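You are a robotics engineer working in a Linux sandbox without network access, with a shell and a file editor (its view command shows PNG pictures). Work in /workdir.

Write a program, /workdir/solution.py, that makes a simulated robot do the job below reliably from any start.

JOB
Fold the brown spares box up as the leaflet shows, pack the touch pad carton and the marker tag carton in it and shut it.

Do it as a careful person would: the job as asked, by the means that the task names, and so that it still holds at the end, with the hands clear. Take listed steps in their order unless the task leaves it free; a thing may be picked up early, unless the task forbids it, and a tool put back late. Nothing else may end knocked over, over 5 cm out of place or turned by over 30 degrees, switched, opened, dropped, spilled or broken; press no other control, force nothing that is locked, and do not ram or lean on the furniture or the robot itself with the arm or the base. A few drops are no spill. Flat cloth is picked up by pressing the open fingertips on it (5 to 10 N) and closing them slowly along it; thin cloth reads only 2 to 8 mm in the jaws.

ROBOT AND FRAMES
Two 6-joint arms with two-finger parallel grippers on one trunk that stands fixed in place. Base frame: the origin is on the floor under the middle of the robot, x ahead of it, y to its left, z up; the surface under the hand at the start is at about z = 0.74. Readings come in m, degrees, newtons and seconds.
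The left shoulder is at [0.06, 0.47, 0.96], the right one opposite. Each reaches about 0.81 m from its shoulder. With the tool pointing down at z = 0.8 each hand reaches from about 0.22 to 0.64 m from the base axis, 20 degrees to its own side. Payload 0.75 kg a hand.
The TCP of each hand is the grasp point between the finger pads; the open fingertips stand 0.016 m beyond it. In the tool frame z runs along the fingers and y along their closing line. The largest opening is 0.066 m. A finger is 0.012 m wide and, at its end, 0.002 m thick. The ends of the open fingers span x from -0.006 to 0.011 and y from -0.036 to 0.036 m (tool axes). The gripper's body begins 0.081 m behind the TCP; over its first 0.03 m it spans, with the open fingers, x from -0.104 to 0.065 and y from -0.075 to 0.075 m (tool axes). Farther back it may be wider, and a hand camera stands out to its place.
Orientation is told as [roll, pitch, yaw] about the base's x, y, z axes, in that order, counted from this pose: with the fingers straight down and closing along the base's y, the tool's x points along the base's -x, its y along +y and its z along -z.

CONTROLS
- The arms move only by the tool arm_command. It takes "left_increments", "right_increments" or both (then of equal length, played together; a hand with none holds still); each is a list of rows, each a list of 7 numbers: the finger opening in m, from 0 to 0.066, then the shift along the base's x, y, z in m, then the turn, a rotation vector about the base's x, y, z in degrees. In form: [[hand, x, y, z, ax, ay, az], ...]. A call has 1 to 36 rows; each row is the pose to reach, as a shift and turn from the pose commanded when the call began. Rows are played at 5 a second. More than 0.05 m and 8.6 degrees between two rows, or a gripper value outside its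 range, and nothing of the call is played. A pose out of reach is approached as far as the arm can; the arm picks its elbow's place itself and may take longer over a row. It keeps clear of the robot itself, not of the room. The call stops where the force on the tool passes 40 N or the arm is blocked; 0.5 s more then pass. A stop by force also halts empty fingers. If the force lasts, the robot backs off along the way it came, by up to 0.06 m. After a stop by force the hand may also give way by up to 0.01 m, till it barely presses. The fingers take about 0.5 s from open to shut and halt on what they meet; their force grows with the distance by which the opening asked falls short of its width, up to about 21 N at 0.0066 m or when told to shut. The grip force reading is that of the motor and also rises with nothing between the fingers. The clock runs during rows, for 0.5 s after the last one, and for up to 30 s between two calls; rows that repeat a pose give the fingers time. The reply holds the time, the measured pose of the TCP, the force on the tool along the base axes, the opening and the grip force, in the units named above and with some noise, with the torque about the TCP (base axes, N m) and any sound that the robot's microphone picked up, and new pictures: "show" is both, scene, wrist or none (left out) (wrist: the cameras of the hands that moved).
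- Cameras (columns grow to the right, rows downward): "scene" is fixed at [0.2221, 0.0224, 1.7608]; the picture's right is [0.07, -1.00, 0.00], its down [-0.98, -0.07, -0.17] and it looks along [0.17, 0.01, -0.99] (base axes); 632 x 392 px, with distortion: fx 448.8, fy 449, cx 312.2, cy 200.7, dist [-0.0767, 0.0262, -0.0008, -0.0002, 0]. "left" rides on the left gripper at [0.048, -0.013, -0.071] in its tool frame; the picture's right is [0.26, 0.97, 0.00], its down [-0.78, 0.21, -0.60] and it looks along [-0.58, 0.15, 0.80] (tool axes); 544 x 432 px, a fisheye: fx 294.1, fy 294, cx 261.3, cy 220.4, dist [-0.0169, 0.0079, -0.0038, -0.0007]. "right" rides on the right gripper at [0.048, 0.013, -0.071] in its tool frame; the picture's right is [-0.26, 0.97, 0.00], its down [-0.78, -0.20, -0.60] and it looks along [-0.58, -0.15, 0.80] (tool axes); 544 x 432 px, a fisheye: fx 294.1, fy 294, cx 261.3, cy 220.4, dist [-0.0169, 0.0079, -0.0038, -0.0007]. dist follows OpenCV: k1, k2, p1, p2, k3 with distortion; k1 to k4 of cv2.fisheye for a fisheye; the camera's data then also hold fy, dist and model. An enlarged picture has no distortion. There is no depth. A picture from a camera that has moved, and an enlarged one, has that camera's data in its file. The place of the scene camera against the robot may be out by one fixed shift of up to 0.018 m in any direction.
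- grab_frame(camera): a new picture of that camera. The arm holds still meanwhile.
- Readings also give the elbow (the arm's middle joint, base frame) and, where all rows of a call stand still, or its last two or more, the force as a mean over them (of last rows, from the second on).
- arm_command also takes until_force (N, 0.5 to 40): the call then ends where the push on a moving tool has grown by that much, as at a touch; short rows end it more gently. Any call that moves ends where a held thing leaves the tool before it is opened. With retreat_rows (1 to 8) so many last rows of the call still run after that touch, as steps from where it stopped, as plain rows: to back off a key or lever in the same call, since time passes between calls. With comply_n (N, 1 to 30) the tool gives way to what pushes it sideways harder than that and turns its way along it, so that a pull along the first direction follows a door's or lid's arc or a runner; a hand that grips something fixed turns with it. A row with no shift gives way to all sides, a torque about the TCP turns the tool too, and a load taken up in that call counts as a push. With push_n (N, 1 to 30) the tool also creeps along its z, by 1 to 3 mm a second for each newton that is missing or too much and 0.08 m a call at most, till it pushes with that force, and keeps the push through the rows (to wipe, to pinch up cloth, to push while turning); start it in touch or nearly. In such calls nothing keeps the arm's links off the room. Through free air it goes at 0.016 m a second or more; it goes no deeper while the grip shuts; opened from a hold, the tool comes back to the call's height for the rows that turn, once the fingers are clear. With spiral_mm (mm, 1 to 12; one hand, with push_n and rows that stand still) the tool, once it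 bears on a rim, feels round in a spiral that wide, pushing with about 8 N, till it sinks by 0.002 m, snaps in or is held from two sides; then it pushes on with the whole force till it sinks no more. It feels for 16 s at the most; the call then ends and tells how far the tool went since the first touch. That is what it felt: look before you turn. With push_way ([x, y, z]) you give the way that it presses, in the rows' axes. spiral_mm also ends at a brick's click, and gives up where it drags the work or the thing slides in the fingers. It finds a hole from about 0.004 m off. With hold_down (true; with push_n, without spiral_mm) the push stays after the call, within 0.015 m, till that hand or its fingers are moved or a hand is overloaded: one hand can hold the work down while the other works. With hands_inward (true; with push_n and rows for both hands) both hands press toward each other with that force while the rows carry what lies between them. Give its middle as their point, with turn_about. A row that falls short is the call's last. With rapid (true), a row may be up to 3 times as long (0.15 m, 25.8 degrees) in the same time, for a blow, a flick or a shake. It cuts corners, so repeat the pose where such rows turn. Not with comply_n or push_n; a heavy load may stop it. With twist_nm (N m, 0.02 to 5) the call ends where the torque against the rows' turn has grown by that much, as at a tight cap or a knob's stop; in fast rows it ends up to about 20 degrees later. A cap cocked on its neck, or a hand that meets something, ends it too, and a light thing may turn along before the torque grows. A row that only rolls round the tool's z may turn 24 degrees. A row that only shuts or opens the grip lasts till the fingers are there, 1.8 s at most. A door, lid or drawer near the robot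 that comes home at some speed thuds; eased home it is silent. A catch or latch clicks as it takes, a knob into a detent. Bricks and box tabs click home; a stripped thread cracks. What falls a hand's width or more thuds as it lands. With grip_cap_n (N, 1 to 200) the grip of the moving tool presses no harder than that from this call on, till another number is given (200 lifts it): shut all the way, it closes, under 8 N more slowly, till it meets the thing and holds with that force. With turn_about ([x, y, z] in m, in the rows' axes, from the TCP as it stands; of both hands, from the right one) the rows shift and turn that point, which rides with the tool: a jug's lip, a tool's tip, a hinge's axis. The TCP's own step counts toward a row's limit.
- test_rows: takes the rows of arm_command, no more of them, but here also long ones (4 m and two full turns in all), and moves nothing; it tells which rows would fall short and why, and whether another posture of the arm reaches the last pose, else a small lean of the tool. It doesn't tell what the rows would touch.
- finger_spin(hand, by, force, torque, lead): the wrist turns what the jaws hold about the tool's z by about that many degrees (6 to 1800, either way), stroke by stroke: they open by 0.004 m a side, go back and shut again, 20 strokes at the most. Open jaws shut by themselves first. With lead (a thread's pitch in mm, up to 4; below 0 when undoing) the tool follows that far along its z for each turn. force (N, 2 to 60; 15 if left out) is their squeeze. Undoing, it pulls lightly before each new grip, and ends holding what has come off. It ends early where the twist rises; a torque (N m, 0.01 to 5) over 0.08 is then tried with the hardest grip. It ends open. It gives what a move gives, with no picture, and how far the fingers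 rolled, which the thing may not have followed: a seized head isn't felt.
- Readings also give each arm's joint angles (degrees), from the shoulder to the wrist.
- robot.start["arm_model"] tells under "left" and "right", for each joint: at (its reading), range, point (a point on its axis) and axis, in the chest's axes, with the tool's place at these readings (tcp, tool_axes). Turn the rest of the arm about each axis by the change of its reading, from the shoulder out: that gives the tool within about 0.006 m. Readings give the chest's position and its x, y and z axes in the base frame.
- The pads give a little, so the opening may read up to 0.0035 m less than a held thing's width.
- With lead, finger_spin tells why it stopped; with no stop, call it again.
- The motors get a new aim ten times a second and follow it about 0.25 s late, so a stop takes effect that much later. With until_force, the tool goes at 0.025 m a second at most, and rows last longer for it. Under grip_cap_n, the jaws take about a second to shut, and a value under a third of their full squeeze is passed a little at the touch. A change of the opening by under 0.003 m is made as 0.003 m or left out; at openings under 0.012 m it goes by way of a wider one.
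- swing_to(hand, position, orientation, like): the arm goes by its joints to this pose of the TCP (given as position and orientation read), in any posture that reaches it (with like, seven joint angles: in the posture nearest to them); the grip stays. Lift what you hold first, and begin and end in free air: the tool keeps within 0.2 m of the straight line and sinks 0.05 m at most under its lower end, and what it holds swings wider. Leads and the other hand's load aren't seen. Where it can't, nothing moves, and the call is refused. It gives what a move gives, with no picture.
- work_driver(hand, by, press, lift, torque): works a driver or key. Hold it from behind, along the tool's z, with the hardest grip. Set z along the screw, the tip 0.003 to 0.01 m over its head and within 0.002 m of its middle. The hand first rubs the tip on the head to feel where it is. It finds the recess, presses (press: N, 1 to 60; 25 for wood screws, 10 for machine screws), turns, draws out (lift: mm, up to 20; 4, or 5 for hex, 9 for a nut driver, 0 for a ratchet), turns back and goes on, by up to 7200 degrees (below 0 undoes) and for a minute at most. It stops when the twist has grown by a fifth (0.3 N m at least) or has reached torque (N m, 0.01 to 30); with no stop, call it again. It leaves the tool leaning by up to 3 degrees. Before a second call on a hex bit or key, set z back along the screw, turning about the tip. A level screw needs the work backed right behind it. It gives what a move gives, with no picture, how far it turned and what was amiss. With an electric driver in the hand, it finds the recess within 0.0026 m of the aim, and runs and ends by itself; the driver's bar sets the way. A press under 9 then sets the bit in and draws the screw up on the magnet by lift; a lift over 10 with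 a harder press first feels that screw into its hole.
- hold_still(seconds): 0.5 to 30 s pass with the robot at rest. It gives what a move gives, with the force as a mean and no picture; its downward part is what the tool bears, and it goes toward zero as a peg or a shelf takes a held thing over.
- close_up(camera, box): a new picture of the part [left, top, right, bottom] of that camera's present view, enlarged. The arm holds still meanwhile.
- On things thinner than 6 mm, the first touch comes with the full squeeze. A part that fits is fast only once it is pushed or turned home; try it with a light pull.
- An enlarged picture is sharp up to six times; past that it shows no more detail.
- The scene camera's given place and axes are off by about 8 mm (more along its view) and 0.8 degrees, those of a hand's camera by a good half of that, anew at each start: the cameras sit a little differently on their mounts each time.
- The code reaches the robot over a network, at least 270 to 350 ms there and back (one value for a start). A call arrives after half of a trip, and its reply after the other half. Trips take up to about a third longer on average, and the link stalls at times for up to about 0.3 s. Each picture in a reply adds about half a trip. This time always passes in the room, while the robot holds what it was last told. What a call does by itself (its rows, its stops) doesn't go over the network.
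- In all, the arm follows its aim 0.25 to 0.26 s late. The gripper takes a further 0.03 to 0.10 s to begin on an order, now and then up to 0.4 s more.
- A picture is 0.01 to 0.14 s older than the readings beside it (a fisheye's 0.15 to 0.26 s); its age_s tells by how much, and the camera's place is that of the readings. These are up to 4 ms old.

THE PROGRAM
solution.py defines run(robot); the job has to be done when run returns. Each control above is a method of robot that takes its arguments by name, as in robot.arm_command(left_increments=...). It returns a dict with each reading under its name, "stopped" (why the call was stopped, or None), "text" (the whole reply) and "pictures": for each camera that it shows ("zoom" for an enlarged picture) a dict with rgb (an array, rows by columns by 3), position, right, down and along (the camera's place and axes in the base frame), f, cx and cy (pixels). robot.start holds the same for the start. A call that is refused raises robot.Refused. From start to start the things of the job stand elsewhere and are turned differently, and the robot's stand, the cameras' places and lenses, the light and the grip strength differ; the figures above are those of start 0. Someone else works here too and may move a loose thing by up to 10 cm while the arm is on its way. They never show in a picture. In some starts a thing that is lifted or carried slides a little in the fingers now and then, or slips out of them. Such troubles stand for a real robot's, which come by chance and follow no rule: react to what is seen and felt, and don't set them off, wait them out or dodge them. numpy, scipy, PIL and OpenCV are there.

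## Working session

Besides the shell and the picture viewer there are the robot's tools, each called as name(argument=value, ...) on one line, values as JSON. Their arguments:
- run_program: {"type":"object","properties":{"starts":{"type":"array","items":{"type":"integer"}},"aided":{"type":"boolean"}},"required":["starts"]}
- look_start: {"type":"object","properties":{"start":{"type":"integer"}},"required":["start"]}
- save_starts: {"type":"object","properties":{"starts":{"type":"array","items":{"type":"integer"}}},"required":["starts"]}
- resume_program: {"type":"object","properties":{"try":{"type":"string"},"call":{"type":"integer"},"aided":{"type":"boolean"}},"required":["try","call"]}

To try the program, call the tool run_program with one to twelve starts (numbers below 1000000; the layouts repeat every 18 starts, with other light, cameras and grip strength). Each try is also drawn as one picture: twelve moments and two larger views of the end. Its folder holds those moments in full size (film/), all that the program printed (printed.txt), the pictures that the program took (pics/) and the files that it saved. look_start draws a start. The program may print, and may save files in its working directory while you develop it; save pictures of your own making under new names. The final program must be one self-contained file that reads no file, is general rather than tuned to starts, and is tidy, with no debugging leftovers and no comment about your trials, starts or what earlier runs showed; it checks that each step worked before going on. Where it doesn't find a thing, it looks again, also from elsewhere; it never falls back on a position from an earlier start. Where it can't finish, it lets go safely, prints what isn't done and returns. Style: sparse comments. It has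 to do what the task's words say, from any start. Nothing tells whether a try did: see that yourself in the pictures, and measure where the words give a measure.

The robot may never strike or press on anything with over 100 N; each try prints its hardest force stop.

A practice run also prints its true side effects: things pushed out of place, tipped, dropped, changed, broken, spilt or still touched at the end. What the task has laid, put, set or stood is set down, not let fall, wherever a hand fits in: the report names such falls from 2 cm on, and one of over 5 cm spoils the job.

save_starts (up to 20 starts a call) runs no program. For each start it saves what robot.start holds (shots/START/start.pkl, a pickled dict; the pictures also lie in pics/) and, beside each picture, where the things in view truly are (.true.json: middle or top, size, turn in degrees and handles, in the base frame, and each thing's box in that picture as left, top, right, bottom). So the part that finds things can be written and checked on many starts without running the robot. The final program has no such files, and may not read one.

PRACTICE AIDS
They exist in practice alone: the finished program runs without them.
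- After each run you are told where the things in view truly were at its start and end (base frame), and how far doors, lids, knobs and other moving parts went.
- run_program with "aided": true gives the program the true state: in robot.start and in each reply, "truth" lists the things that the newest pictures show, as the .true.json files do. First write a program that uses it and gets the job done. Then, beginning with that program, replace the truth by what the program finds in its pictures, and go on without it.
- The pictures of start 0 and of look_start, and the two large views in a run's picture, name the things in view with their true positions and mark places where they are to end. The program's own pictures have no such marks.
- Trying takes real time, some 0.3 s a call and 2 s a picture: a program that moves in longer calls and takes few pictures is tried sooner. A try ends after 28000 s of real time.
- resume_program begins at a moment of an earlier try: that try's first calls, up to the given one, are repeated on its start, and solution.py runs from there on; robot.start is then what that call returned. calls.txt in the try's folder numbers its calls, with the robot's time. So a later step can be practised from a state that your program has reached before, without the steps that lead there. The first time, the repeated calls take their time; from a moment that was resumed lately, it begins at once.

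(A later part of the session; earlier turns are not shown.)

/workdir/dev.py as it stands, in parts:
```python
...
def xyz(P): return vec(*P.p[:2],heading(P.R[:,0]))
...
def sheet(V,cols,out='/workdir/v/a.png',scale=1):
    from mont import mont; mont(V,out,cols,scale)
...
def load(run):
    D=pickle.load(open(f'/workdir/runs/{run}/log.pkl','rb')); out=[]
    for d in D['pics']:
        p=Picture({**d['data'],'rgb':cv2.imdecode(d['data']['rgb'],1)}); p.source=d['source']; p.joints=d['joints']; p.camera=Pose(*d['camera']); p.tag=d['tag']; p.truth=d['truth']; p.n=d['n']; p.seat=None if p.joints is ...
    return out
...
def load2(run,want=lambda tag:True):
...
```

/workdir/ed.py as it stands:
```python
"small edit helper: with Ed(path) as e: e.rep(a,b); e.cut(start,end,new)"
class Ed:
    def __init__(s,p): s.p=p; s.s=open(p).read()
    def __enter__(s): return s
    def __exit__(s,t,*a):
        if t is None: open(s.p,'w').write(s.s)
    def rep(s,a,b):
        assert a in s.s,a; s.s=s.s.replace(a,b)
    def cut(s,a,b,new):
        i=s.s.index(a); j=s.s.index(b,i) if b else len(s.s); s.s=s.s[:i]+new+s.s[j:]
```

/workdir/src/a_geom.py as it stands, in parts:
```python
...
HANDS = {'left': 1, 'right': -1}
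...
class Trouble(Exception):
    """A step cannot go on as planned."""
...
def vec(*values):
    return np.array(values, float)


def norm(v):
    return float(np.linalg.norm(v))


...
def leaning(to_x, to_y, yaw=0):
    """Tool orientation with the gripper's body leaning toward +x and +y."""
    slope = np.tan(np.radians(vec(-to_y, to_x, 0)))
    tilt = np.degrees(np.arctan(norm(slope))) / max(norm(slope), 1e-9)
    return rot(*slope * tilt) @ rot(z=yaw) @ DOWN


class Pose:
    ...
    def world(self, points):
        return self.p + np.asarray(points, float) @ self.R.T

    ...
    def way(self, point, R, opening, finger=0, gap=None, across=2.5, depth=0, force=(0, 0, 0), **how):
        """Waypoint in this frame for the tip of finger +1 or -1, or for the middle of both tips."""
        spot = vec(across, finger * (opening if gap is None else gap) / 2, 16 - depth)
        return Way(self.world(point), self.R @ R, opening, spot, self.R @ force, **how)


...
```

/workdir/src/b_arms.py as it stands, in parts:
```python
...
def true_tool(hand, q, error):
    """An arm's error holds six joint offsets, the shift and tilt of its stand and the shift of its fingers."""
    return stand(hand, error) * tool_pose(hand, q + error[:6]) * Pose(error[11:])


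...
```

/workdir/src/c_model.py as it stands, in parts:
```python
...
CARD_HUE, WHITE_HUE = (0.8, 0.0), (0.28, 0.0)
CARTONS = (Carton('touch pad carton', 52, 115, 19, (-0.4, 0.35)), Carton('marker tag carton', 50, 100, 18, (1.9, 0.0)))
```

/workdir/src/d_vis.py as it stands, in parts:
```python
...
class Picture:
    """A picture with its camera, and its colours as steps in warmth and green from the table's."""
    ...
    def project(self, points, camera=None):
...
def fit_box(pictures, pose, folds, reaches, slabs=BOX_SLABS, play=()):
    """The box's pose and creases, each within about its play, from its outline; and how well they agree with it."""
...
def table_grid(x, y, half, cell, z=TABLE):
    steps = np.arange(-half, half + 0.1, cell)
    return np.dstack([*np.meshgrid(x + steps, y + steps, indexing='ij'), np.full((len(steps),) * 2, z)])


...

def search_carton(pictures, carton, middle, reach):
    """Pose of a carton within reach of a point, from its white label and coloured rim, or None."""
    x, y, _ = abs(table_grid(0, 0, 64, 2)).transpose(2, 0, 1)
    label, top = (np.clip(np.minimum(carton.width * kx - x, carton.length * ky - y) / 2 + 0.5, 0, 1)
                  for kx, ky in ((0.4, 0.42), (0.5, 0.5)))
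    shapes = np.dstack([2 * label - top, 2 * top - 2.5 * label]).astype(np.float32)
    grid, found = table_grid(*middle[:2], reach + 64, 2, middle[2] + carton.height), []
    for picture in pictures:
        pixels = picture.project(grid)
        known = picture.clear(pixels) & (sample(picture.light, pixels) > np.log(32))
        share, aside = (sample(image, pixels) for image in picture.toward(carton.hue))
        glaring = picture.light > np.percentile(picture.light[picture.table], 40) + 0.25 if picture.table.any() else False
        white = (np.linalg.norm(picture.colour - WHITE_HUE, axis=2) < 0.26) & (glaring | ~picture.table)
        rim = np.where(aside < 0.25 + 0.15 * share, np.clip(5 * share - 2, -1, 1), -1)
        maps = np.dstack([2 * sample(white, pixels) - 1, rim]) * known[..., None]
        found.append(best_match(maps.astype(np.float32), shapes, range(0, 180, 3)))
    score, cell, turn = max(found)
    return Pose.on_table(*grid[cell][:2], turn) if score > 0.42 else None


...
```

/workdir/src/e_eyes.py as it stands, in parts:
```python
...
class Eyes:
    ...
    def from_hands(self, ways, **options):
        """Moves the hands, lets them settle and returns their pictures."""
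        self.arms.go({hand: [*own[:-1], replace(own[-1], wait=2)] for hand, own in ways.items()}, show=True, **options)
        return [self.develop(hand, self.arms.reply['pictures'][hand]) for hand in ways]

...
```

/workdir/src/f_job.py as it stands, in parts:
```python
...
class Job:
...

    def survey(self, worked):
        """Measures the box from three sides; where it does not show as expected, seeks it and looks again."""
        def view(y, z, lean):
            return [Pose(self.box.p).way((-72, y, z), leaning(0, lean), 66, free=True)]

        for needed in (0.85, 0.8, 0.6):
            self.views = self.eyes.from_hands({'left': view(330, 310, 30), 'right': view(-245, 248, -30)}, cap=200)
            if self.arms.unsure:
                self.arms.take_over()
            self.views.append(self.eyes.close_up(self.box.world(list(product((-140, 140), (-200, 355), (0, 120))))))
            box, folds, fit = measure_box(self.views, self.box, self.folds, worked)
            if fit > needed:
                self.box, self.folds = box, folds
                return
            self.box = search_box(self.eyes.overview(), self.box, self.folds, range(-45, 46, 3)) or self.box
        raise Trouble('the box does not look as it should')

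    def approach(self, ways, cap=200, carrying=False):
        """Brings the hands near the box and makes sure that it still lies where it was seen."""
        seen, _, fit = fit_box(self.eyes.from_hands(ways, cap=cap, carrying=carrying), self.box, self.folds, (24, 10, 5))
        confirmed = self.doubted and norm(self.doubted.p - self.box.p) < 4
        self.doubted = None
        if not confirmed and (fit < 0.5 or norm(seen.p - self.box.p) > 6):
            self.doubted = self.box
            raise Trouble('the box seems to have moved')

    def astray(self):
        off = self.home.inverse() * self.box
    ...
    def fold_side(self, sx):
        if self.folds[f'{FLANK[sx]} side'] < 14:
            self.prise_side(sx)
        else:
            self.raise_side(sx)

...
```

```bash
cd /workdir && cat dev.py && ls runs | tail -8 && ls runs/055_start3 2>/dev/null | head; grep -n "pack" runs/055_start3/trace.txt | head -60
```

```text
"offline helpers"
import pickle,json,os,sys,time,glob
for _f in sorted(glob.glob('/workdir/src/[a-g]_*.py')): exec(compile(open(_f).read(),_f,'exec'))
np.set_printoptions(precision=2,suppress=True,linewidth=200)
TRUE={int(k):v for k,v in json.load(open('/workdir/true_pose.json')).items()} if isinstance(json.load(open('/workdir/true_pose.json')),dict) else json.load(open('/workdir/true_pose.json'))
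def xyz(P): return vec(*P.p[:2],heading(P.R[:,0]))
def draw(pic,contours=(),scale=1):
    v=cv2.resize(cv2.cvtColor(pic.data['rgb'],cv2.COLOR_RGB2BGR),None,fx=scale,fy=scale,interpolation=cv2.INTER_CUBIC)
    for c in contours:
        for p,f,s in zip(c.pixels,c.found,c.shift): cv2.circle(v,tuple(((p+.5)*scale).astype(int)),1,((0,255,0) if abs(s)<1 else (0,255,255)) if f else (0,0,255),-1)
    return v
def sheet(V,cols,out='/workdir/v/a.png',scale=1):
    from mont import mont; mont(V,out,cols,scale)
exec(open('/workdir/dbg.py').read().split('class Spy')[0])
def load(run):
    D=pickle.load(open(f'/workdir/runs/{run}/log.pkl','rb')); out=[]
    for d in D['pics']:
        p=Picture({**d['data'],'rgb':cv2.imdecode(d['data']['rgb'],1)}); p.source=d['source']; p.joints=d['joints']; p.camera=Pose(*d['camera']); p.tag=d['tag']; p.truth=d['truth']; p.n=d['n']; p.seat=None if p.joints is None else tool_pose(p.source,p.joints).inverse()*p.given; out.append(p)
    return out
class FakeArms: 
    def __init__(s): s.error={h:np.zeros(14) for h in HANDS}
def load2(run,want=lambda tag:True):
    "groups of pictures taken together: dict(tag,pics,true pose,true angles,belief pose,belief folds)"
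    D=pickle.load(open(f'/workdir/runs/{run}/log.pkl','rb')); out=[]
    for d in D['pics']:
        if not want(d['tag']): continue
        p=Picture({**d['data'],'rgb':cv2.imdecode(d['data']['rgb'],1)}); p.source=d['source']; p.joints=d['joints']; p.camera=Pose(*d['camera']); p.n=d['n']
        if not out or out[-1]['tag']!=d['tag'] or p.source in [q.source for q in out[-1]['pics']] or d['n']-out[-1]['n']>4: out.append(dict(run=run,tag=d['tag'],pics=[]))
        P=true_state(d['truth'])[0]
        out[-1]['pics'].append(p); out[-1].update(n=d['n'],pose=P and Pose(*d['gauge'])*P,angles=d['angles'],box=Pose(*d['belief'][0]),folds=d['belief'][1],truth=d['truth'],gauge=Pose(*d['gauge']))
    return out
def wire(pic,pose,folds,scale=1,colour=(0,255,0),v=None):
    if v is None: v=cv2.resize(cv2.cvtColor(pic.data['rgb'],cv2.COLOR_RGB2BGR),None,fx=scale,fy=scale,interpolation=cv2.INTER_CUBIC)
    P=panels(pose,folds); X=np.vstack([P[s.part].world(s.points) for s in BOX_SLABS]); X=X[render(BOX_SLABS,P,pic.camera.p,X)[0]>0.998]
    for p in pic.project(X): cv2.circle(v,tuple(((p+.5)*scale).astype(int)),0,colour,-1)
    return v
def crop(p,pose,folds,slabs=None,size=400,over=None):
    P=panels(pose,folds); X=p.project(outline(slabs or BOX_SLABS,P)); H,W=p.table.shape; lo=np.clip(X.min(0)-15,0,(W-20,H-20)).astype(int); hi=np.clip(X.max(0)+15,20,(W,H)).astype(int)
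    s=3; v=wire(p,pose,over,s) if over else cv2.resize(cv2.cvtColor(p.data['rgb'],cv2.COLOR_RGB2BGR),None,fx=s,fy=s,interpolation=cv2.INTER_CUBIC)
    v=v[lo[1]*s:hi[1]*s,lo[0]*s:hi[0]*s]; k=size/max(v.shape[:2]); return cv2.resize(v,None,fx=k,fy=k,interpolation=cv2.INTER_AREA)
050_start9
051_start9
052_start5
053_start5
054_start5
055_start10
055_start3
055_start7
calls.txt
film
film.png
log.pkl
pics
printed.txt
solution.py
trace.txt
152:#148 t624 pack [398.4  36.8  -0. ] L[-98.1 464.  257.9] o65.9 F[7 0 3] R[ -97.  -537.5  258.8] o65.9 F[8 0 1] 
153:#149 t624 pack [398.4  36.8  -0. ] 
154:#151 t641 pack [398.2  36.9  -0.1] R[ -65.7 -335.    79.4] o65.9 F[2 3 3] 
155:#152 t646 pack [398.2  36.9  -0.1] R[ -65.3 -332.5    5.1] o51.1 F[-3 -1  4] 
156:#153 t651 pack [398.1  36.7  -0. ] R[ -22.7 -190.3   82.1] o51.1 F[-10  -7   2] 
157:#154 t656 pack [398.2  36.7  -0.1] R[35.1  0.4 81.4] o51.1 F[ -9 -12   2] 
158:#155 t660 pack [398.2  37.4  -0.1] R[35.  -0.2 10.3] o51.1 F[-8 -9  4] tilt1 FB=84
159:#156 t664 pack [400.1  36.5   0.6] R[32.6 -0.4 99. ] o57.0 F[ 2  1 -6] 
160:#157 t668 pack. [400.1  36.5   0.6] L[-69.5 332.3 310.1] o65.9 F[-7 -1 -6] R[ -76.7 -244.5  246.9] o65.9 F[8 5 0] 
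161:== pack #158 [400.5  36.5   0.6]  ERR FB+9 wt+12 iw-10
163:#159 t675 pack [400.2  36.5   0.7] L[-94.5 464.9 260.2] o65.9 F[8 1 3] R[-107.8 -534.6  259. ] o65.9 F[6 0 2] 
164:#160 t675 pack [400.2  36.5   0.7] 
165:#162 t694 pack [409.   46.7   1.2] R[36.1 48.9 51.1] o0.0 F[ 8 11 12] bw=27
166:#163 t700 pack [ 400.  -118.    -6.8] R[30.1 -1.1 24.7] o0.0 F[ 5 10  5] 
167:#164 t706 pack [ 391.  -288.9  -13.7] R[ 31.6  -5.6 107. ] o0.0 F[ 1  0 -6] 
168:#165 t709 pack. [ 391.  -288.9  -13.7] L[-216.1  624.   310. ] o65.9 F[-6 -2 -4] R[-81.4  63.8 247.7] o65.9 F[ 6  6 -1] 
169:#167 t714 pack. [ 391.  -289.   -13.8] L[-275.6  745.   259.7] o65.9 F[7 2 3] R[ -38.8 -228.   261.5] o65.9 F[8 1 1] 
170:#168 t714 pack. [ 391.  -289.   -13.8] 
171:#169 t719 pack. [ 391.  -288.9  -13.7] L[-151.9  322.   308.7] o65.9 F[-7  5 -2] R[ -12.4 -236.9  247.8] o65.9 F[-6  2 -2] bw=29
172:== pack #170 [ 390.2 -289.7  -13.7]  ERR FB+9 wt+12 iw-10
182:#178 t757 pack [396.7  33.9   0. ] L[-95.7 466.6 258.8] o65.9 F[5 0 1] R[ -97.4 -533.2  258.3] o65.9 F[7 0 1] 
183:#179 t757 pack [396.7  33.9   0. ] 
184:#181 t773 pack [396.8  33.8   0.1] R[32.4 29.7 79.7] o65.9 F[0 1 4] 
185:#182 t777 pack [396.8  33.8   0.1] L[-95.6 468.4 307.5] o65.9 F[ 1  0 -6] R[ 29.9   8.1 124.4] o65.9 F[11 15 -3] 
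186:#183 t782 pack. [396.8  33.8   0. ] L[-72.4 329.7 309.8] o65.9 F[-1  1  3] R[ -72.2 -244.4  247.9] o65.9 F[8 5 0] 
187:== pack #184 [396.5  33.8   0. ]  ERR FB+9 wt+11 iw-9
189:#185 t789 pack [396.7  33.9   0. ] L[-97.1 465.8 259.3] o65.9 F[8 1 3] R[ -97.3 -533.5  258.8] o65.9 F[7 0 1] 
190:#186 t789 pack [396.7  33.9   0. ] 
191:#188 t804 pack [396.8  33.8   0.1] R[31.6 29.  79.7] o65.9 F[1 1 4] 
192:#189 t808 pack [396.8  33.8   0.1] L[-97.6 466.9 307.5] o65.9 F[ 2  0 -5] R[ 28.7   7.1 124. ] o65.9 F[12 15 -3] 
193:#190 t813 pack. [396.8  33.8   0. ] L[-71.9 331.7 310.7] o65.9 F[0 1 4] R[ -72.1 -245.6  247.8] o65.9 F[8 4 0] 
194:== pack #191 [396.7  33.8   0. ]  ERR FB+9 wt+11 iw-9
196:#192 t820 pack [396.6  33.9  -0. ] L[-95.5 467.7 259. ] o65.9 F[7 1 3] R[ -97.4 -534.7  260.2] o65.9 F[ 8 -1  2] 
197:#193 t820 pack [396.6  33.9  -0. ] 
198:#195 t836 pack [396.8  33.8   0.1] R[31.6 30.4 79.7] o65.9 F[1 1 4] 
199:#196 t839 pack [396.8  33.8   0.1] L[-95.8 469.2 307.4] o65.9 F[ 1  0 -4] R[ 30.8   9.4 124.1] o65.9 F[11 14 -4] 
200:#197 t844 pack. [396.8  33.8   0. ] L[-71.2 331.7 310. ] o65.9 F[0 1 4] R[ -72.9 -244.8  245.7] o65.9 F[7 5 0] 
201:== pack #198 [396.7  33.9   0. ]  ERR FB+9 wt+11 iw-9
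203:#199 t852 pack [396.6  33.9  -0. ] L[-95.4 466.3 259.9] o65.9 F[8 0 2] R[ -96.2 -534.6  257.3] o65.9 F[ 6 -1  2] 
204:#200 t852 pack [396.6  33.9  -0. ] 
205:#202 t868 pack [396.8  33.8   0.1] R[32.  29.7 78.6] o65.9 F[1 2 4] 
206:#203 t871 pack [396.8  33.8   0.1] L[-95.7 468.2 308.5] o65.9 F[ 1 -1 -4] R[ 29.4   8.6 123.6] o65.9 F[12 14 -2] 
207:#204 t876 pack. [396.8  33.8   0. ] L[-71.7 330.8 309.4] o65.9 F[1 1 4] R[ -72.5 -244.2  245.8] o65.9 F[8 6 1] 
208:== pack #205 [396.7  33.8   0. ]  ERR FB+9 wt+11 iw-9
210:#206 t883 pack [396.7  33.9   0. ] L[-95.1 465.  258.4] o65.9 F[7 0 2] R[ -96.6 -533.9  258.8] o65.9 F[7 0 1] 
211:#207 t883 pack [396.7  33.9   0. ] 
212:#209 t899 pack [396.8  33.8   0.1] R[30.8 28.4 77.4] o65.9 F[-6 -5  3] 
213:#210 t902 pack [396.8  33.8   0.1] L[-94.9 465.6 307.5] o65.9 F[ 1  0 -5] R[ 28.4   8.5 121.3] o65.9 F[12 15 -3] 
214:#211 t907 pack. [396.8  33.8   0. ] L[-71.9 331.3 308.6] o65.9 F[-1  1  2] R[ -70.4 -244.7  247.2] o65.9 F[7 4 0] 
215:== pack #212 [396.5  33.8   0. ]  ERR FB+9 wt+11 iw-9
217:#213 t915 pack [396.7  33.9   0. ] L[-96.1 466.1 259.3] o65.9 F[8 0 4] R[ -96.1 -535.2  260. ] o65.9 F[ 6 -1  1] 
218:#214 t915 pack [396.7  33.9   0. ] 
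219:#216 t931 pack [396.8  33.8   0.1] R[31.2 29.1 78.4] o65.9 F[0 1 4] 
220:#217 t934 pack [396.8  33.8   0.1] L[-95.  467.2 308.7] o65.9 F[ 2  0 -5] R[ 28.    7.6 122.7] o65.9 F[12 14 -3] 
221:#218 t939 pack. [396.8  33.8   0. ] L[-71.2 331.7 309.6] o65.9 F[-1  0  2] R[ -71.9 -245.   246. ] o65.9 F[ 8  6 -1] 
222:== pack #219 [396.6  33.7   0. ]  ERR FB+9 wt+11 iw-9
224:#220 t947 pack [396.6  33.9  -0. ] L[-95.5 467.6 258.5] o65.9 F[5 1 2] R[ -95.4 -533.9  259.2] o65.9 F[ 6 -1  2] 
225:#221 t947 pack [396.6  33.9  -0. ] 
226:#223 t964 pack [396.8  33.8   0.1] R[32.1 29.2 79.1] o65.9 F[1 2 4] 
227:#224 t969 pack [398.2  35.    0. ] R[33.2 26.6  6.7] o51.1 F[4 3 3] 
```

```bash
cd /workdir && cat > x.py <<'E'
from dev import *
V=[]
for run in ('055_start3','055_start7','055_start10'):
    for g in load2(run,lambda t:t=='pack'):
        for p in g['pics']:
            if p.source=='right':
                T={t['name']:t for t in g['truth']}
                c=[(n,np.round(vec(*T[n]['centre'])*1e3),T[n].get('yaw'),T[n].get('tilt')) for n in T if 'carton' in n]
                tl=true_tool('right',p.joints,np.zeros(14))
                print(run,p.n,np.round(tl.p),c)
                if abs(tl.p[1])<120 and len(V)<9 and (run!='055_start3' or p.n in (154,181) or p.n>225):
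                    v=cv2.cvtColor(p.data['rgb'],cv2.COLOR_RGB2BGR); cv2.putText(v,f'{run} {p.n}',(5,20),0,.7,(0,0,255),2); V.append(v)
sheet(V,3,scale=0.75)
E
rm -f v/a.png; python x.py
```

```text
055_start3 151 [ 345. -286.  832.] [('touch pad carton', array([ 341., -302.,  749.]), -11.0, 0), ('marker tag carton', array([ 533., -267.,  749.]), -124.0, 0)]
055_start3 154 [436.  33. 833.] [('touch pad carton', array([443.,  86., 825.]), 178.0, 0), ('marker tag carton', array([ 533., -267.,  749.]), -124.0, 0)]
055_start3 181 [431.  60. 833.] [('touch pad carton', array([439.,  57., 752.]), 173.0, 0), ('marker tag carton', array([ 546., -281.,  749.]), -108.0, 0)]
055_start3 188 [430.  60. 832.] [('touch pad carton', array([439.,  57., 752.]), 173.0, 0), ('marker tag carton', array([ 546., -281.,  749.]), -108.0, 0)]
055_start3 195 [430.  61. 833.] [('touch pad carton', array([439.,  57., 752.]), 173.0, 0), ('marker tag carton', array([ 546., -281.,  749.]), -108.0, 0)]
055_start3 202 [430.  60. 831.] [('touch pad carton', array([439.,  57., 752.]), 173.0, 0), ('marker tag carton', array([ 546., -281.,  749.]), -108.0, 0)]
055_start3 209 [429.  59. 830.] [('touch pad carton', array([439.,  57., 752.]), 173.0, 0), ('marker tag carton', array([ 546., -281.,  749.]), -108.0, 0)]
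055_start3 216 [430.  60. 831.] [('touch pad carton', array([439.,  57., 752.]), 173.0, 0), ('marker tag carton', array([ 546., -281.,  749.]), -108.0, 0)]
055_start3 223 [431.  60. 832.] [('touch pad carton', array([439.,  57., 752.]), 173.0, 0), ('marker tag carton', array([ 546., -281.,  749.]), -108.0, 0)]
055_start3 225 [436.  29. 831.] [('touch pad carton', array([441.,  30., 825.]), 179.0, 1), ('marker tag carton', array([ 546., -281.,  749.]), -108.0, 0)]
055_start3 233 [ 540. -269.  837.] [('touch pad carton', array([440.,  29., 752.]), -180.0, 0), ('marker tag carton', array([ 546., -281.,  749.]), -108.0, 0)]
055_start3 235 [370.  38. 835.] [('touch pad carton', array([440.,  29., 752.]), -180.0, 0), ('marker tag carton', array([375.,  35., 825.]), 1.0, 0)]
055_start3 245 [ 542. -270.  838.] [('touch pad carton', array([440.,  29., 752.]), -180.0, 0), ('marker tag carton', array([ 545., -283.,  749.]), -108.0, 0)]
055_start3 247 [371.  37. 836.] [('touch pad carton', array([440.,  29., 752.]), -180.0, 0), ('marker tag carton', array([376.,  33., 826.]), 0.0, 0)]
055_start7 151 [ 399. -320.  837.] [('touch pad carton', array([ 389., -313.,  749.]), -165.0, 0), ('marker tag carton', array([ 630., -271.,  749.]), 64.0, 0)]
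055_start7 153 [439.  30. 836.] [('touch pad carton', array([437.,  42., 824.]), 179.0, 0), ('marker tag carton', array([ 630., -271.,  749.]), 64.0, 0)]
055_start7 161 [ 627. -271.  832.] [('touch pad carton', array([439.,  45., 752.]), 179.0, 0), ('marker tag carton', array([ 630., -271.,  749.]), 64.0, 0)]
055_start7 163 [374.  36. 838.] [('touch pad carton', array([439.,  45., 752.]), 179.0, 0), ('marker tag carton', array([371.,  42., 812.]), 180.0, 3)]
055_start7 173 [ 632. -269.  832.] [('touch pad carton', array([439.,  45., 752.]), 179.0, 0), ('marker tag carton', array([ 634., -270.,  749.]), 63.0, 0)]
055_start7 175 [374.  36. 838.] [('touch pad carton', array([439.,  45., 752.]), 179.0, 0), ('marker tag carton', array([372.,  44., 815.]), 179.0, 3)]
055_start10 155 [ 349. -237.  834.] [('touch pad carton', array([ 338., -239.,  749.]), 84.0, 0), ('marker tag carton', array([ 617., -281.,  749.]), -177.0, 0)]
055_start10 157 [436.  29. 836.] [('touch pad carton', array([434.,  42., 825.]), -1.0, 0), ('marker tag carton', array([ 617., -281.,  749.]), -177.0, 0)]
055_start10 165 [ 618. -290.  836.] [('touch pad carton', array([436.,  41., 752.]), 0.0, 0), ('marker tag carton', array([ 617., -281.,  749.]), -177.0, 0)]
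055_start10 167 [367.  30. 837.] [('touch pad carton', array([436.,  41., 752.]), 0.0, 0), ('marker tag carton', array([366.,  41., 822.]), -180.0, 1)]
```

View /workdir/v/a.png

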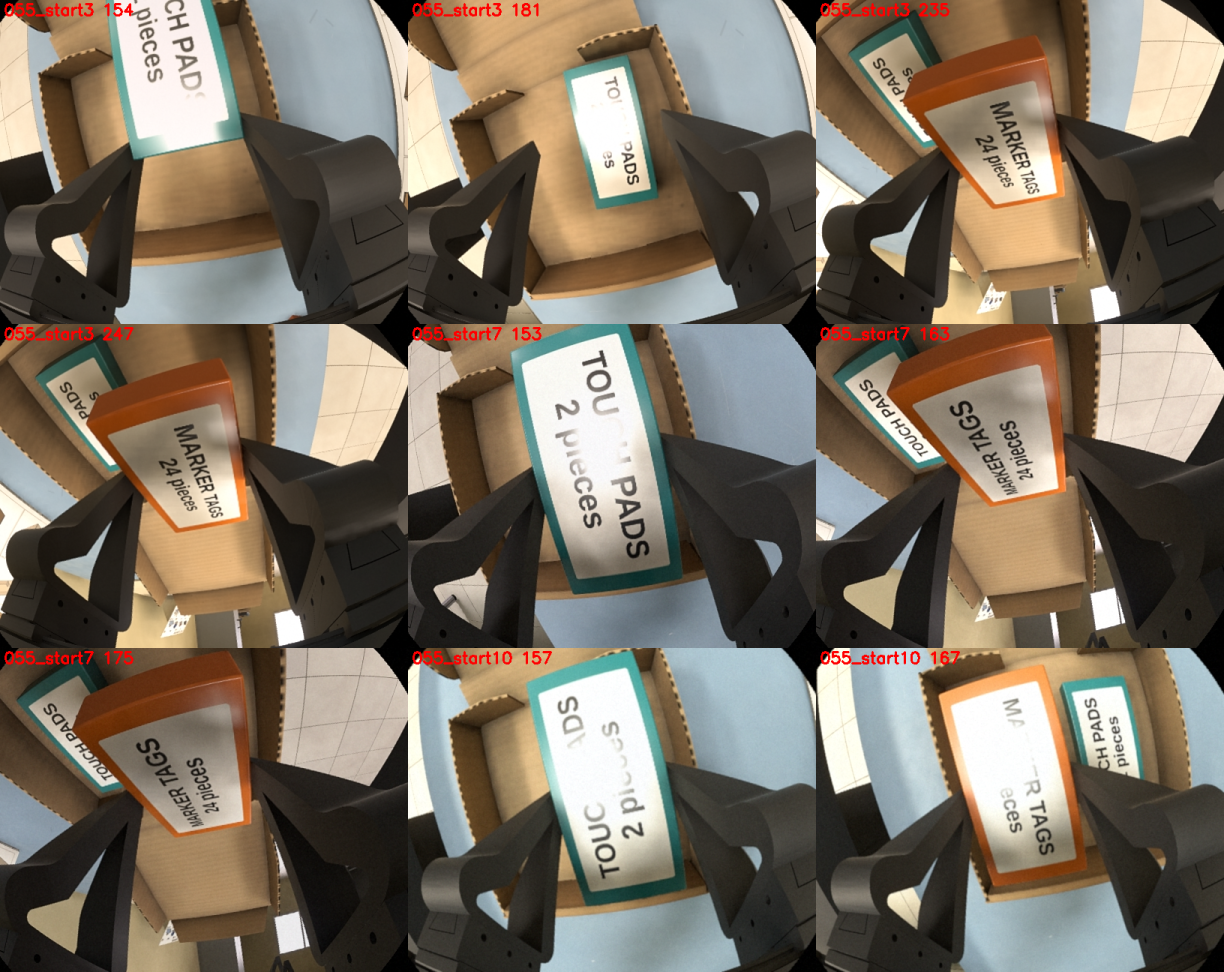

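```bash
cd /workdir && grep -n "pack" runs/055_start7/trace.txt | head -40; cat > x.py <<'E'
from dev import *
for run in ('055_start3','055_start7','055_start10'):
    D=pickle.load(open(f'/workdir/runs/{run}/log.pkl','rb')); S=list(D['states'].values())[-1]
    print(run,'gauge',xyz(Pose(*S['gauge'])),S['error']['right'])
    for g in load2(run,lambda t:t=='pack'):
        for p in g['pics']:
            if p.source=='right':
                T={t['name']:t for t in g['truth']}
                tl=true_tool('right',p.joints,S['error']['right'])
                for c in CARTONS:
                    C=g['gauge'].world(vec(*T[c.name]['centre'])*1e3)
                    if C[2]>780:
                        tip=tl.world((2.5,0,16))
                        s=search_carton([p],c,tip-vec(0,0,6),60)
                        print(p.n,c.name,'tip',tip,'true',C,T[c.name]['yaw'],T[c.name]['tilt'],'seen',s and xyz(s),np.round(p.joints))
E
python x.py
```

```text
150:#148 t626 pack [400.9  46.6  -0.7] L[-105.8  452.   261. ] o65.9 F[8 1 4] R[ -94.1 -546.7  260.7] o66.1 F[ 9 -1  2] 
151:#149 t626 pack [400.9  46.6  -0.7] 
152:#151 t641 pack [400.2  46.5  -0.9] R[  -0.9 -356.9   80.9] o66.1 F[3 1 4] 
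153:#152 t646 pack [400.2  46.5  -0.9] R[  -0.5 -356.4    5.9] o50.8 F[-2 -1  3] 
154:#153 t653 pack [400.4  46.5  -0.9] R[33.6 -1.5 80.9] o50.8 F[-13 -15   1] 
155:#154 t656 pack [401.8  47.   -0.5] R[35.   1.  13.4] o50.8 F[-6 -6  6] 
156:#155 t660 pack [405.7  46.2  -0. ] R[ 29.3  -2.3 100.4] o56.7 F[-1  0 -7] 
157:#156 t664 pack. [405.6  46.2   0. ] L[-77.8 329.6 309.4] o65.9 F[-7 -1 -5] R[ -78.5 -244.5  248.4] o65.7 F[8 5 0] 
158:== pack #157 [405.5  46.   -0.1]  ERR bw-11 lid+14
160:#158 t672 pack [405.7  46.1   0. ] L[-103.8  453.8  259.7] o65.9 F[9 0 4] R[-105.7 -546.4  260.6] o65.7 F[7 0 1] 
161:#159 t672 pack [405.7  46.1   0. ] 
162:#161 t686 pack [405.7  46.2   0. ] R[ 225.7 -310.9   80.5] o65.7 F[2 1 4] 
163:#162 t690 pack [405.7  46.2   0. ] R[ 228.6 -311.     7.9] o48.8 F[-11  -5   3] 
164:#163 t698 pack [405.6  46.2   0. ] R[-35.8  -0.3  81.1] o48.4 F[-10 -13   1] 
165:#164 t704 pack [405.7  46.2   0. ] R[ 226.5 -313.2   81.8] o48.4 F[-16  -7   1] 
166:#165 t708 pack [405.7  46.2   0. ] R[ 231.2 -311.    17.9] o48.6 F[-11  -5  12] 
167:#166 t711 pack [405.7  46.2   0. ] R[ 225.4 -311.4   99.8] o54.5 F[ 3  1 -6] 
168:#167 t714 pack [405.7  46.2   0. ] L[-103.4  454.8  307.9] o65.9 F[ 0  0 -6] R[ 206.7 -302.6  145.9] o65.5 F[18  7 -3] 
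169:#168 t717 pack. [405.7  46.2   0. ] L[-72.4 330.  312.1] o65.9 F[-2  1  0] R[ -71.6 -245.6  248.6] o65.5 F[10  5  2] 
170:== pack #169 [405.5  45.8  -0.1]  ERR lid+11
172:#170 t724 pack [405.7  46.1   0. ] L[-104.5  453.5  260.1] o65.9 F[9 1 4] R[-101.6 -545.6  260.2] o65.5 F[ 8 -1  1] 
173:#171 t724 pack [405.7  46.1   0. ] 
174:#173 t739 pack [405.7  46.2   0. ] R[ 230.9 -308.7   80.4] o65.5 F[3 2 4] 
175:#174 t743 pack [405.7  46.2   0. ] R[ 230.7 -308.8    6.8] o48.8 F[-5 -3  3] 
176:#175 t751 pack [405.6  46.2   0. ] R[-35.3  -0.1  80.5] o49.0 F[ -9 -11   0] 
177:#176 t755 pack [407.   49.5  -0.2] R[-35.    0.1  16.4] o49.0 F[ -9 -12  12] 
178:#177 t758 pack [404.9  48.6  -0.8] R[-33.5  -4.7  99.2] o54.9 F[ 0  2 -6] Ns=89
179:#178 t763 pack. [404.9  48.6  -0.8] L[-76.2 326.6 309.8] o65.9 F[-7  0 -5] R[ -66.9 -247.6  248.6] o65.9 F[9 6 1] 
180:== pack #179 [405.   48.3  -0.8]  ERR wt+9
055_start3 gauge [-9.3  2.9  0.3] [-0.8  0.2  0.3  3.5  1.9  1.7  0.5 -0.8 -0.4  0.1 -0.4 -0.4  1.4 -1.6]
154 touch pad carton tip [433.2  37.1 821.4] true [433.2  91.2 825. ] 178.0 0 seen None [ 49.  51.  57.  18.  52. 126.]
225 touch pad carton tip [433.   32.9 819. ] true [431.5  35.2 825. ] 179.0 1 seen [431.   32.9   0. ] [ 49.  50.  59.  18.  52. 126.]
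235 marker tag carton tip [364.1  35.5 819.7] true [365.5  39.8 825. ] 1.0 0 seen [364.1  43.5   0. ] [ 56.  45.  67.  11.  51. -45.]
247 marker tag carton tip [365.5  34.7 820.4] true [366.5  37.8 826. ] 0.0 0 seen [365.5  40.7   0. ] [ 56.  45.  67.  11.  51. -45.]
055_start7 gauge [-0.7 -0.3  0.6] [ 1.1  0.5  0.2 -1.9 -1.4 -2.9 -1.4  0.4  0.9  0.  -0.6 -0.5 -0.7 -0.3]
153 touch pad carton tip [434.   44.4 820.9] true [435.8  46.2 824. ] 179.0 0 seen [436.   44.4   0. ] [ 47.  52.  54.  23.  57. 132.]
163 marker tag carton tip [369.9  45.9 821.1] true [369.8  45.5 812. ] 180.0 3 seen None [ 53.  44.  70.  23.  49. -45.]
175 marker tag carton tip [370.4  46.  820.5] true [370.8  47.5 815. ] 179.0 3 seen [368.4  42.  174. ] [ 52.  44.  70.  23.  48. -46.]
055_start10 gauge [-0.7 -3.7  0.3] [ 1.   0.   0.3 -2.8 -0.5 -2.3 -0.4 -0.1  1.9 -0.1 -0.   1.2  0.  -0.9]
157 touch pad carton tip [432.2  39.9 821.4] true [433.1  40.5 825. ] -1.0 0 seen [434.2  39.9   0. ] [ 47.  51.  57.  24.  54. 131.]
167 marker tag carton tip [364.2  38.3 821.9] true [365.1  39.2 822. ] -180.0 1 seen [366.2  38.3   0. ] [ 54.  44.  68.  17.  53. 139.]
```

```bash
cd /workdir && cp -r src old/src_ctx8 && python - <<'E'
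from ed import Ed
with Ed('src/d_vis.py') as e:
    e.rep('def search_carton(pictures, carton, middle, reach):\n    """Pose of a carton within reach of a point, from its white label and coloured rim, or None."""',
          'def search_carton(pictures, carton, middle, reach, drops=(0,), needed=0.42):\n    """Pose of a carton near a point, or a drop below that, from its white label and coloured rim; or None."""')
    e.cut("    grid, found = table_grid(*middle[:2], reach + 64","        pixels = picture.project(grid)",
          "    found = []\n    for picture, drop in product(pictures, drops):\n        grid = table_grid(*middle[:2], reach + 64, 2, middle[2] + carton.height - drop)\n")
    e.rep("if score > 0.42 else None","if score > needed else None")
with Ed('src/f_job.py') as e:
    e.rep("side'] < 14:","side'] < 12:")
    e.cut("    def survey(self, worked):","            if self.arms.unsure:",'''    def lookout(self, hand):
        point, lean = ((-72, 330, 310), 30) if hand == 'left' else ((-72, -245, 248), -30)
        return [Pose(self.box.p).way(point, leaning(0, lean), 66, free=True)]

    def survey(self, worked):
        """Measures the box from three sides; where it does not show as expected, seeks it and looks again."""
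        for needed in (0.85, 0.8, 0.6):
            self.views = self.eyes.from_hands({hand: self.lookout(hand) for hand in HANDS}, cap=200)
''')
    e.rep("""        seen, _, fit = fit_box(self.eyes.from_hands(ways, cap=cap, carrying=carrying), self.box, self.folds, (24, 10, 5))
""","""        views = self.eyes.from_hands(ways, cap=cap, carrying=carrying)
        seen, _, fit = fit_box(views, self.box, self.folds, (24, 10, 5))
""")
    e.rep("""            raise Trouble('the box seems to have moved')
""","""            raise Trouble('the box seems to have moved')
        return views
""")
E
cat > x.py <<'E'
from dev import *
import time
_bm=best_match
def best_match(*a):
    r=_bm(*a); SC.append(round(r[0],2)); return r
import dev; dev.best_match=best_match
for run in ('055_start3','055_start7','055_start10'):
    D=pickle.load(open(f'/workdir/runs/{run}/log.pkl','rb')); S=list(D['states'].values())[-1]
    for g in load2(run,lambda t:t=='pack'):
        for p in g['pics']:
            if p.source=='right':
                T={t['name']:t for t in g['truth']}
                tl=true_tool('right',p.joints,S['error']['right'])
                for c in CARTONS:
                    C=g['gauge'].world(vec(*T[c.name]['centre'])*1e3); tip=tl.world((2.5,0,16)); SC=[]; t=time.time()
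                    if C[2]>780:
                        s=search_carton([p],c,tip-vec(0,0,6),64,(0,6,12),0.2)
                    elif norm((C-tip)[:2])<40: s=search_carton([p],c,vec(*tip[:2],740),30)
                    else: continue
                    print(run,p.n,c.name,'true-tip',C-tip,'err',s and xyz(s)[:2]-C[:2],SC,'%.1f'%(time.time()-t))
E
python x.py
```

```text
055_start3 151 touch pad carton true-tip [  1.3   0.7 -70.4] err [-1.3  1.3] [np.float32(0.78)] 0.2
055_start3 154 touch pad carton true-tip [-0.  54.1  3.6] err [ -2.  -10.1] [np.float32(0.39), np.float32(0.39), np.float32(0.35)] 0.9
055_start3 181 touch pad carton true-tip [  0.1  -1.4 -67.7] err [-0.1 -0.6] [np.float32(0.61)] 0.3
055_start3 188 touch pad carton true-tip [  0.9  -0.7 -67.7] err [-0.9 -1.3] [np.float32(0.62)] 0.3
055_start3 195 touch pad carton true-tip [  0.9  -2.2 -67.7] err None [np.float32(0.18)] 0.3
055_start3 202 touch pad carton true-tip [  0.5  -1.4 -66.6] err [-0.5 -0.6] [np.float32(0.61)] 0.1
055_start3 209 touch pad carton true-tip [  1.7  -0.1 -65.4] err [ 0.3 -1.9] [np.float32(0.61)] 0.1
055_start3 216 touch pad carton true-tip [  1.3  -0.8 -66.4] err [-1.3 -1.2] [np.float32(0.62)] 0.1
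055_start3 223 touch pad carton true-tip [  0.4  -0.9 -67.1] err [-0.4 -1.1] [np.float32(0.62)] 0.1
055_start3 225 touch pad carton true-tip [-1.5  2.3  6. ] err [-0.5 -2.3] [np.float32(0.77), np.float32(0.54), np.float32(0.48)] 0.6
055_start3 233 marker tag carton true-tip [  2.9   0.2 -69.8] err [-0.9 -0.2] [np.float32(0.88)] 0.1
055_start3 235 marker tag carton true-tip [1.4 4.3 5.3] err [-1.4  3.7] [np.float32(0.76), np.float32(0.51), np.float32(0.52)] 0.6
055_start3 245 marker tag carton true-tip [ -0.7  -1.1 -70.2] err [-1.3 -0.9] [np.float32(0.88)] 0.1
055_start3 247 marker tag carton true-tip [1.  3.1 5.6] err [-1.   2.9] [np.float32(0.8), np.float32(0.52), np.float32(0.53)] 0.6
055_start7 151 touch pad carton true-tip [ -2.4   1.1 -71.9] err [ 0.4 -1.1] [np.float32(0.61)] 0.1
055_start7 153 touch pad carton true-tip [1.9 1.7 3.1] err [ 0.1 -1.7] [np.float32(0.81), np.float32(0.65), np.float32(0.47)] 0.6
055_start7 161 marker tag carton true-tip [  0.5  -0.2 -71.5] err [-0.5 -1.8] [np.float32(0.76)] 0.1
055_start7 163 marker tag carton true-tip [-0.  -0.4 -9.1] err [ 0.  -3.6] [np.float32(0.36), np.float32(0.53), np.float32(0.87)] 0.6
055_start7 173 marker tag carton true-tip [ -0.7  -1.4 -71.4] err [-1.3 -0.6] [np.float32(0.76)] 0.1
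055_start7 175 marker tag carton true-tip [ 0.5  1.5 -5.5] err [-0.5  4.5] [np.float32(0.46), np.float32(0.75), np.float32(0.82)] 0.6
055_start10 155 touch pad carton true-tip [  0.9  -1.3 -71.1] err [-0.9 -0.7] [np.float32(0.69)] 0.1
055_start10 157 touch pad carton true-tip [0.9 0.6 3.6] err [ 1.1 -0.6] [np.float32(0.78), np.float32(0.63), np.float32(0.48)] 0.6
055_start10 165 marker tag carton true-tip [  2.6  -0.2 -70.8] err [-0.6  0.2] [np.float32(0.68)] 0.1
055_start10 167 marker tag carton true-tip [0.9 0.9 0.1] err [ 1.1 -0.9] [np.float32(0.86), np.float32(0.74), np.float32(0.54)] 0.8
```

```bash
cd /workdir && cat > x.py <<'E'
from dev import *
_tc=Picture.table_colour
def tc(s):
    r=_tc(s); TC.append(r); return r
Picture.table_colour=staticmethod(tc)
for run in ('055_start3','055_start7','055_start10'):
    TC=[]; P=load(run)
    for src in ('left','right','scene'):
        A=np.array([c for c,p in zip(TC,P) if p.source==src]); N=[p.n for p in P if p.source==src]; m=np.median(A,0)
        print(run,src,len(A),'median',m,'first8',np.median(A[:8],0),'pct',np.percentile(A[:,0],[5,25,75,95]),'outliers',[(n,a.round(2).tolist()) for n,a in zip(N,A.astype(float)) if norm(a-m)>0.07])
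E
python x.py
```

```text
055_start3 left 54 median [-0.1  0.1] first8 [-0.2  0.1] pct [-0.2 -0.1 -0.1 -0.1] outliers []
055_start3 right 70 median [-0.1  0. ] first8 [-0.1  0. ] pct [-0.1 -0.1 -0.1 -0.1] outliers []
055_start3 scene 55 median [-0.2  0. ] first8 [-0.2  0. ] pct [-0.2 -0.2 -0.2 -0.2] outliers []
055_start7 left 43 median [-0.1  0. ] first8 [-0.1  0. ] pct [-0.2 -0.1 -0.1 -0.1] outliers []
055_start7 right 50 median [-0.2  0. ] first8 [-0.2  0. ] pct [-0.2 -0.2 -0.2 -0.2] outliers []
055_start7 scene 29 median [-0.2  0. ] first8 [-0.2  0. ] pct [-0.2 -0.2 -0.2 -0.2] outliers []
055_start10 left 45 median [-0.2  0. ] first8 [-0.2  0. ] pct [-0.2 -0.2 -0.2 -0.1] outliers []
055_start10 right 50 median [-0.1  0. ] first8 [-0.1  0. ] pct [-0.2 -0.1 -0.1 -0.1] outliers []
055_start10 scene 26 median [-0.2  0. ] first8 [-0.2  0. ] pct [-0.2 -0.2 -0.2 -0.2] outliers []
```

```bash
cd /workdir && cat > x.py <<'E'
from dev import *
V=[]
for g in load2('055_start3',lambda t:t=='pack'):
    for p in g['pics']:
        if p.n in (188,195) and p.source=='right':
            v=cv2.cvtColor(p.data['rgb'],cv2.COLOR_RGB2BGR); V.append(v)
            glaring = p.light > np.percentile(p.light[p.table], 40) + 0.25
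            white = (np.linalg.norm(p.colour - WHITE_HUE, axis=2) < 0.26) & (glaring | ~p.table)
            m=np.dstack([p.table*255,white*255,0*white]).astype(np.uint8); V.append(m)
            print(np.exp(np.percentile(p.light[p.table],[10,25,40,60,90])), p.table.sum())
sheet(V,4,scale=0.55)
E
rm -f v/a.png; python x.py
```

```text
[167.7 184.8 192.5 196.8 258.5] 53536
[182.  201.  208.5 213.  258.6] 56307
```

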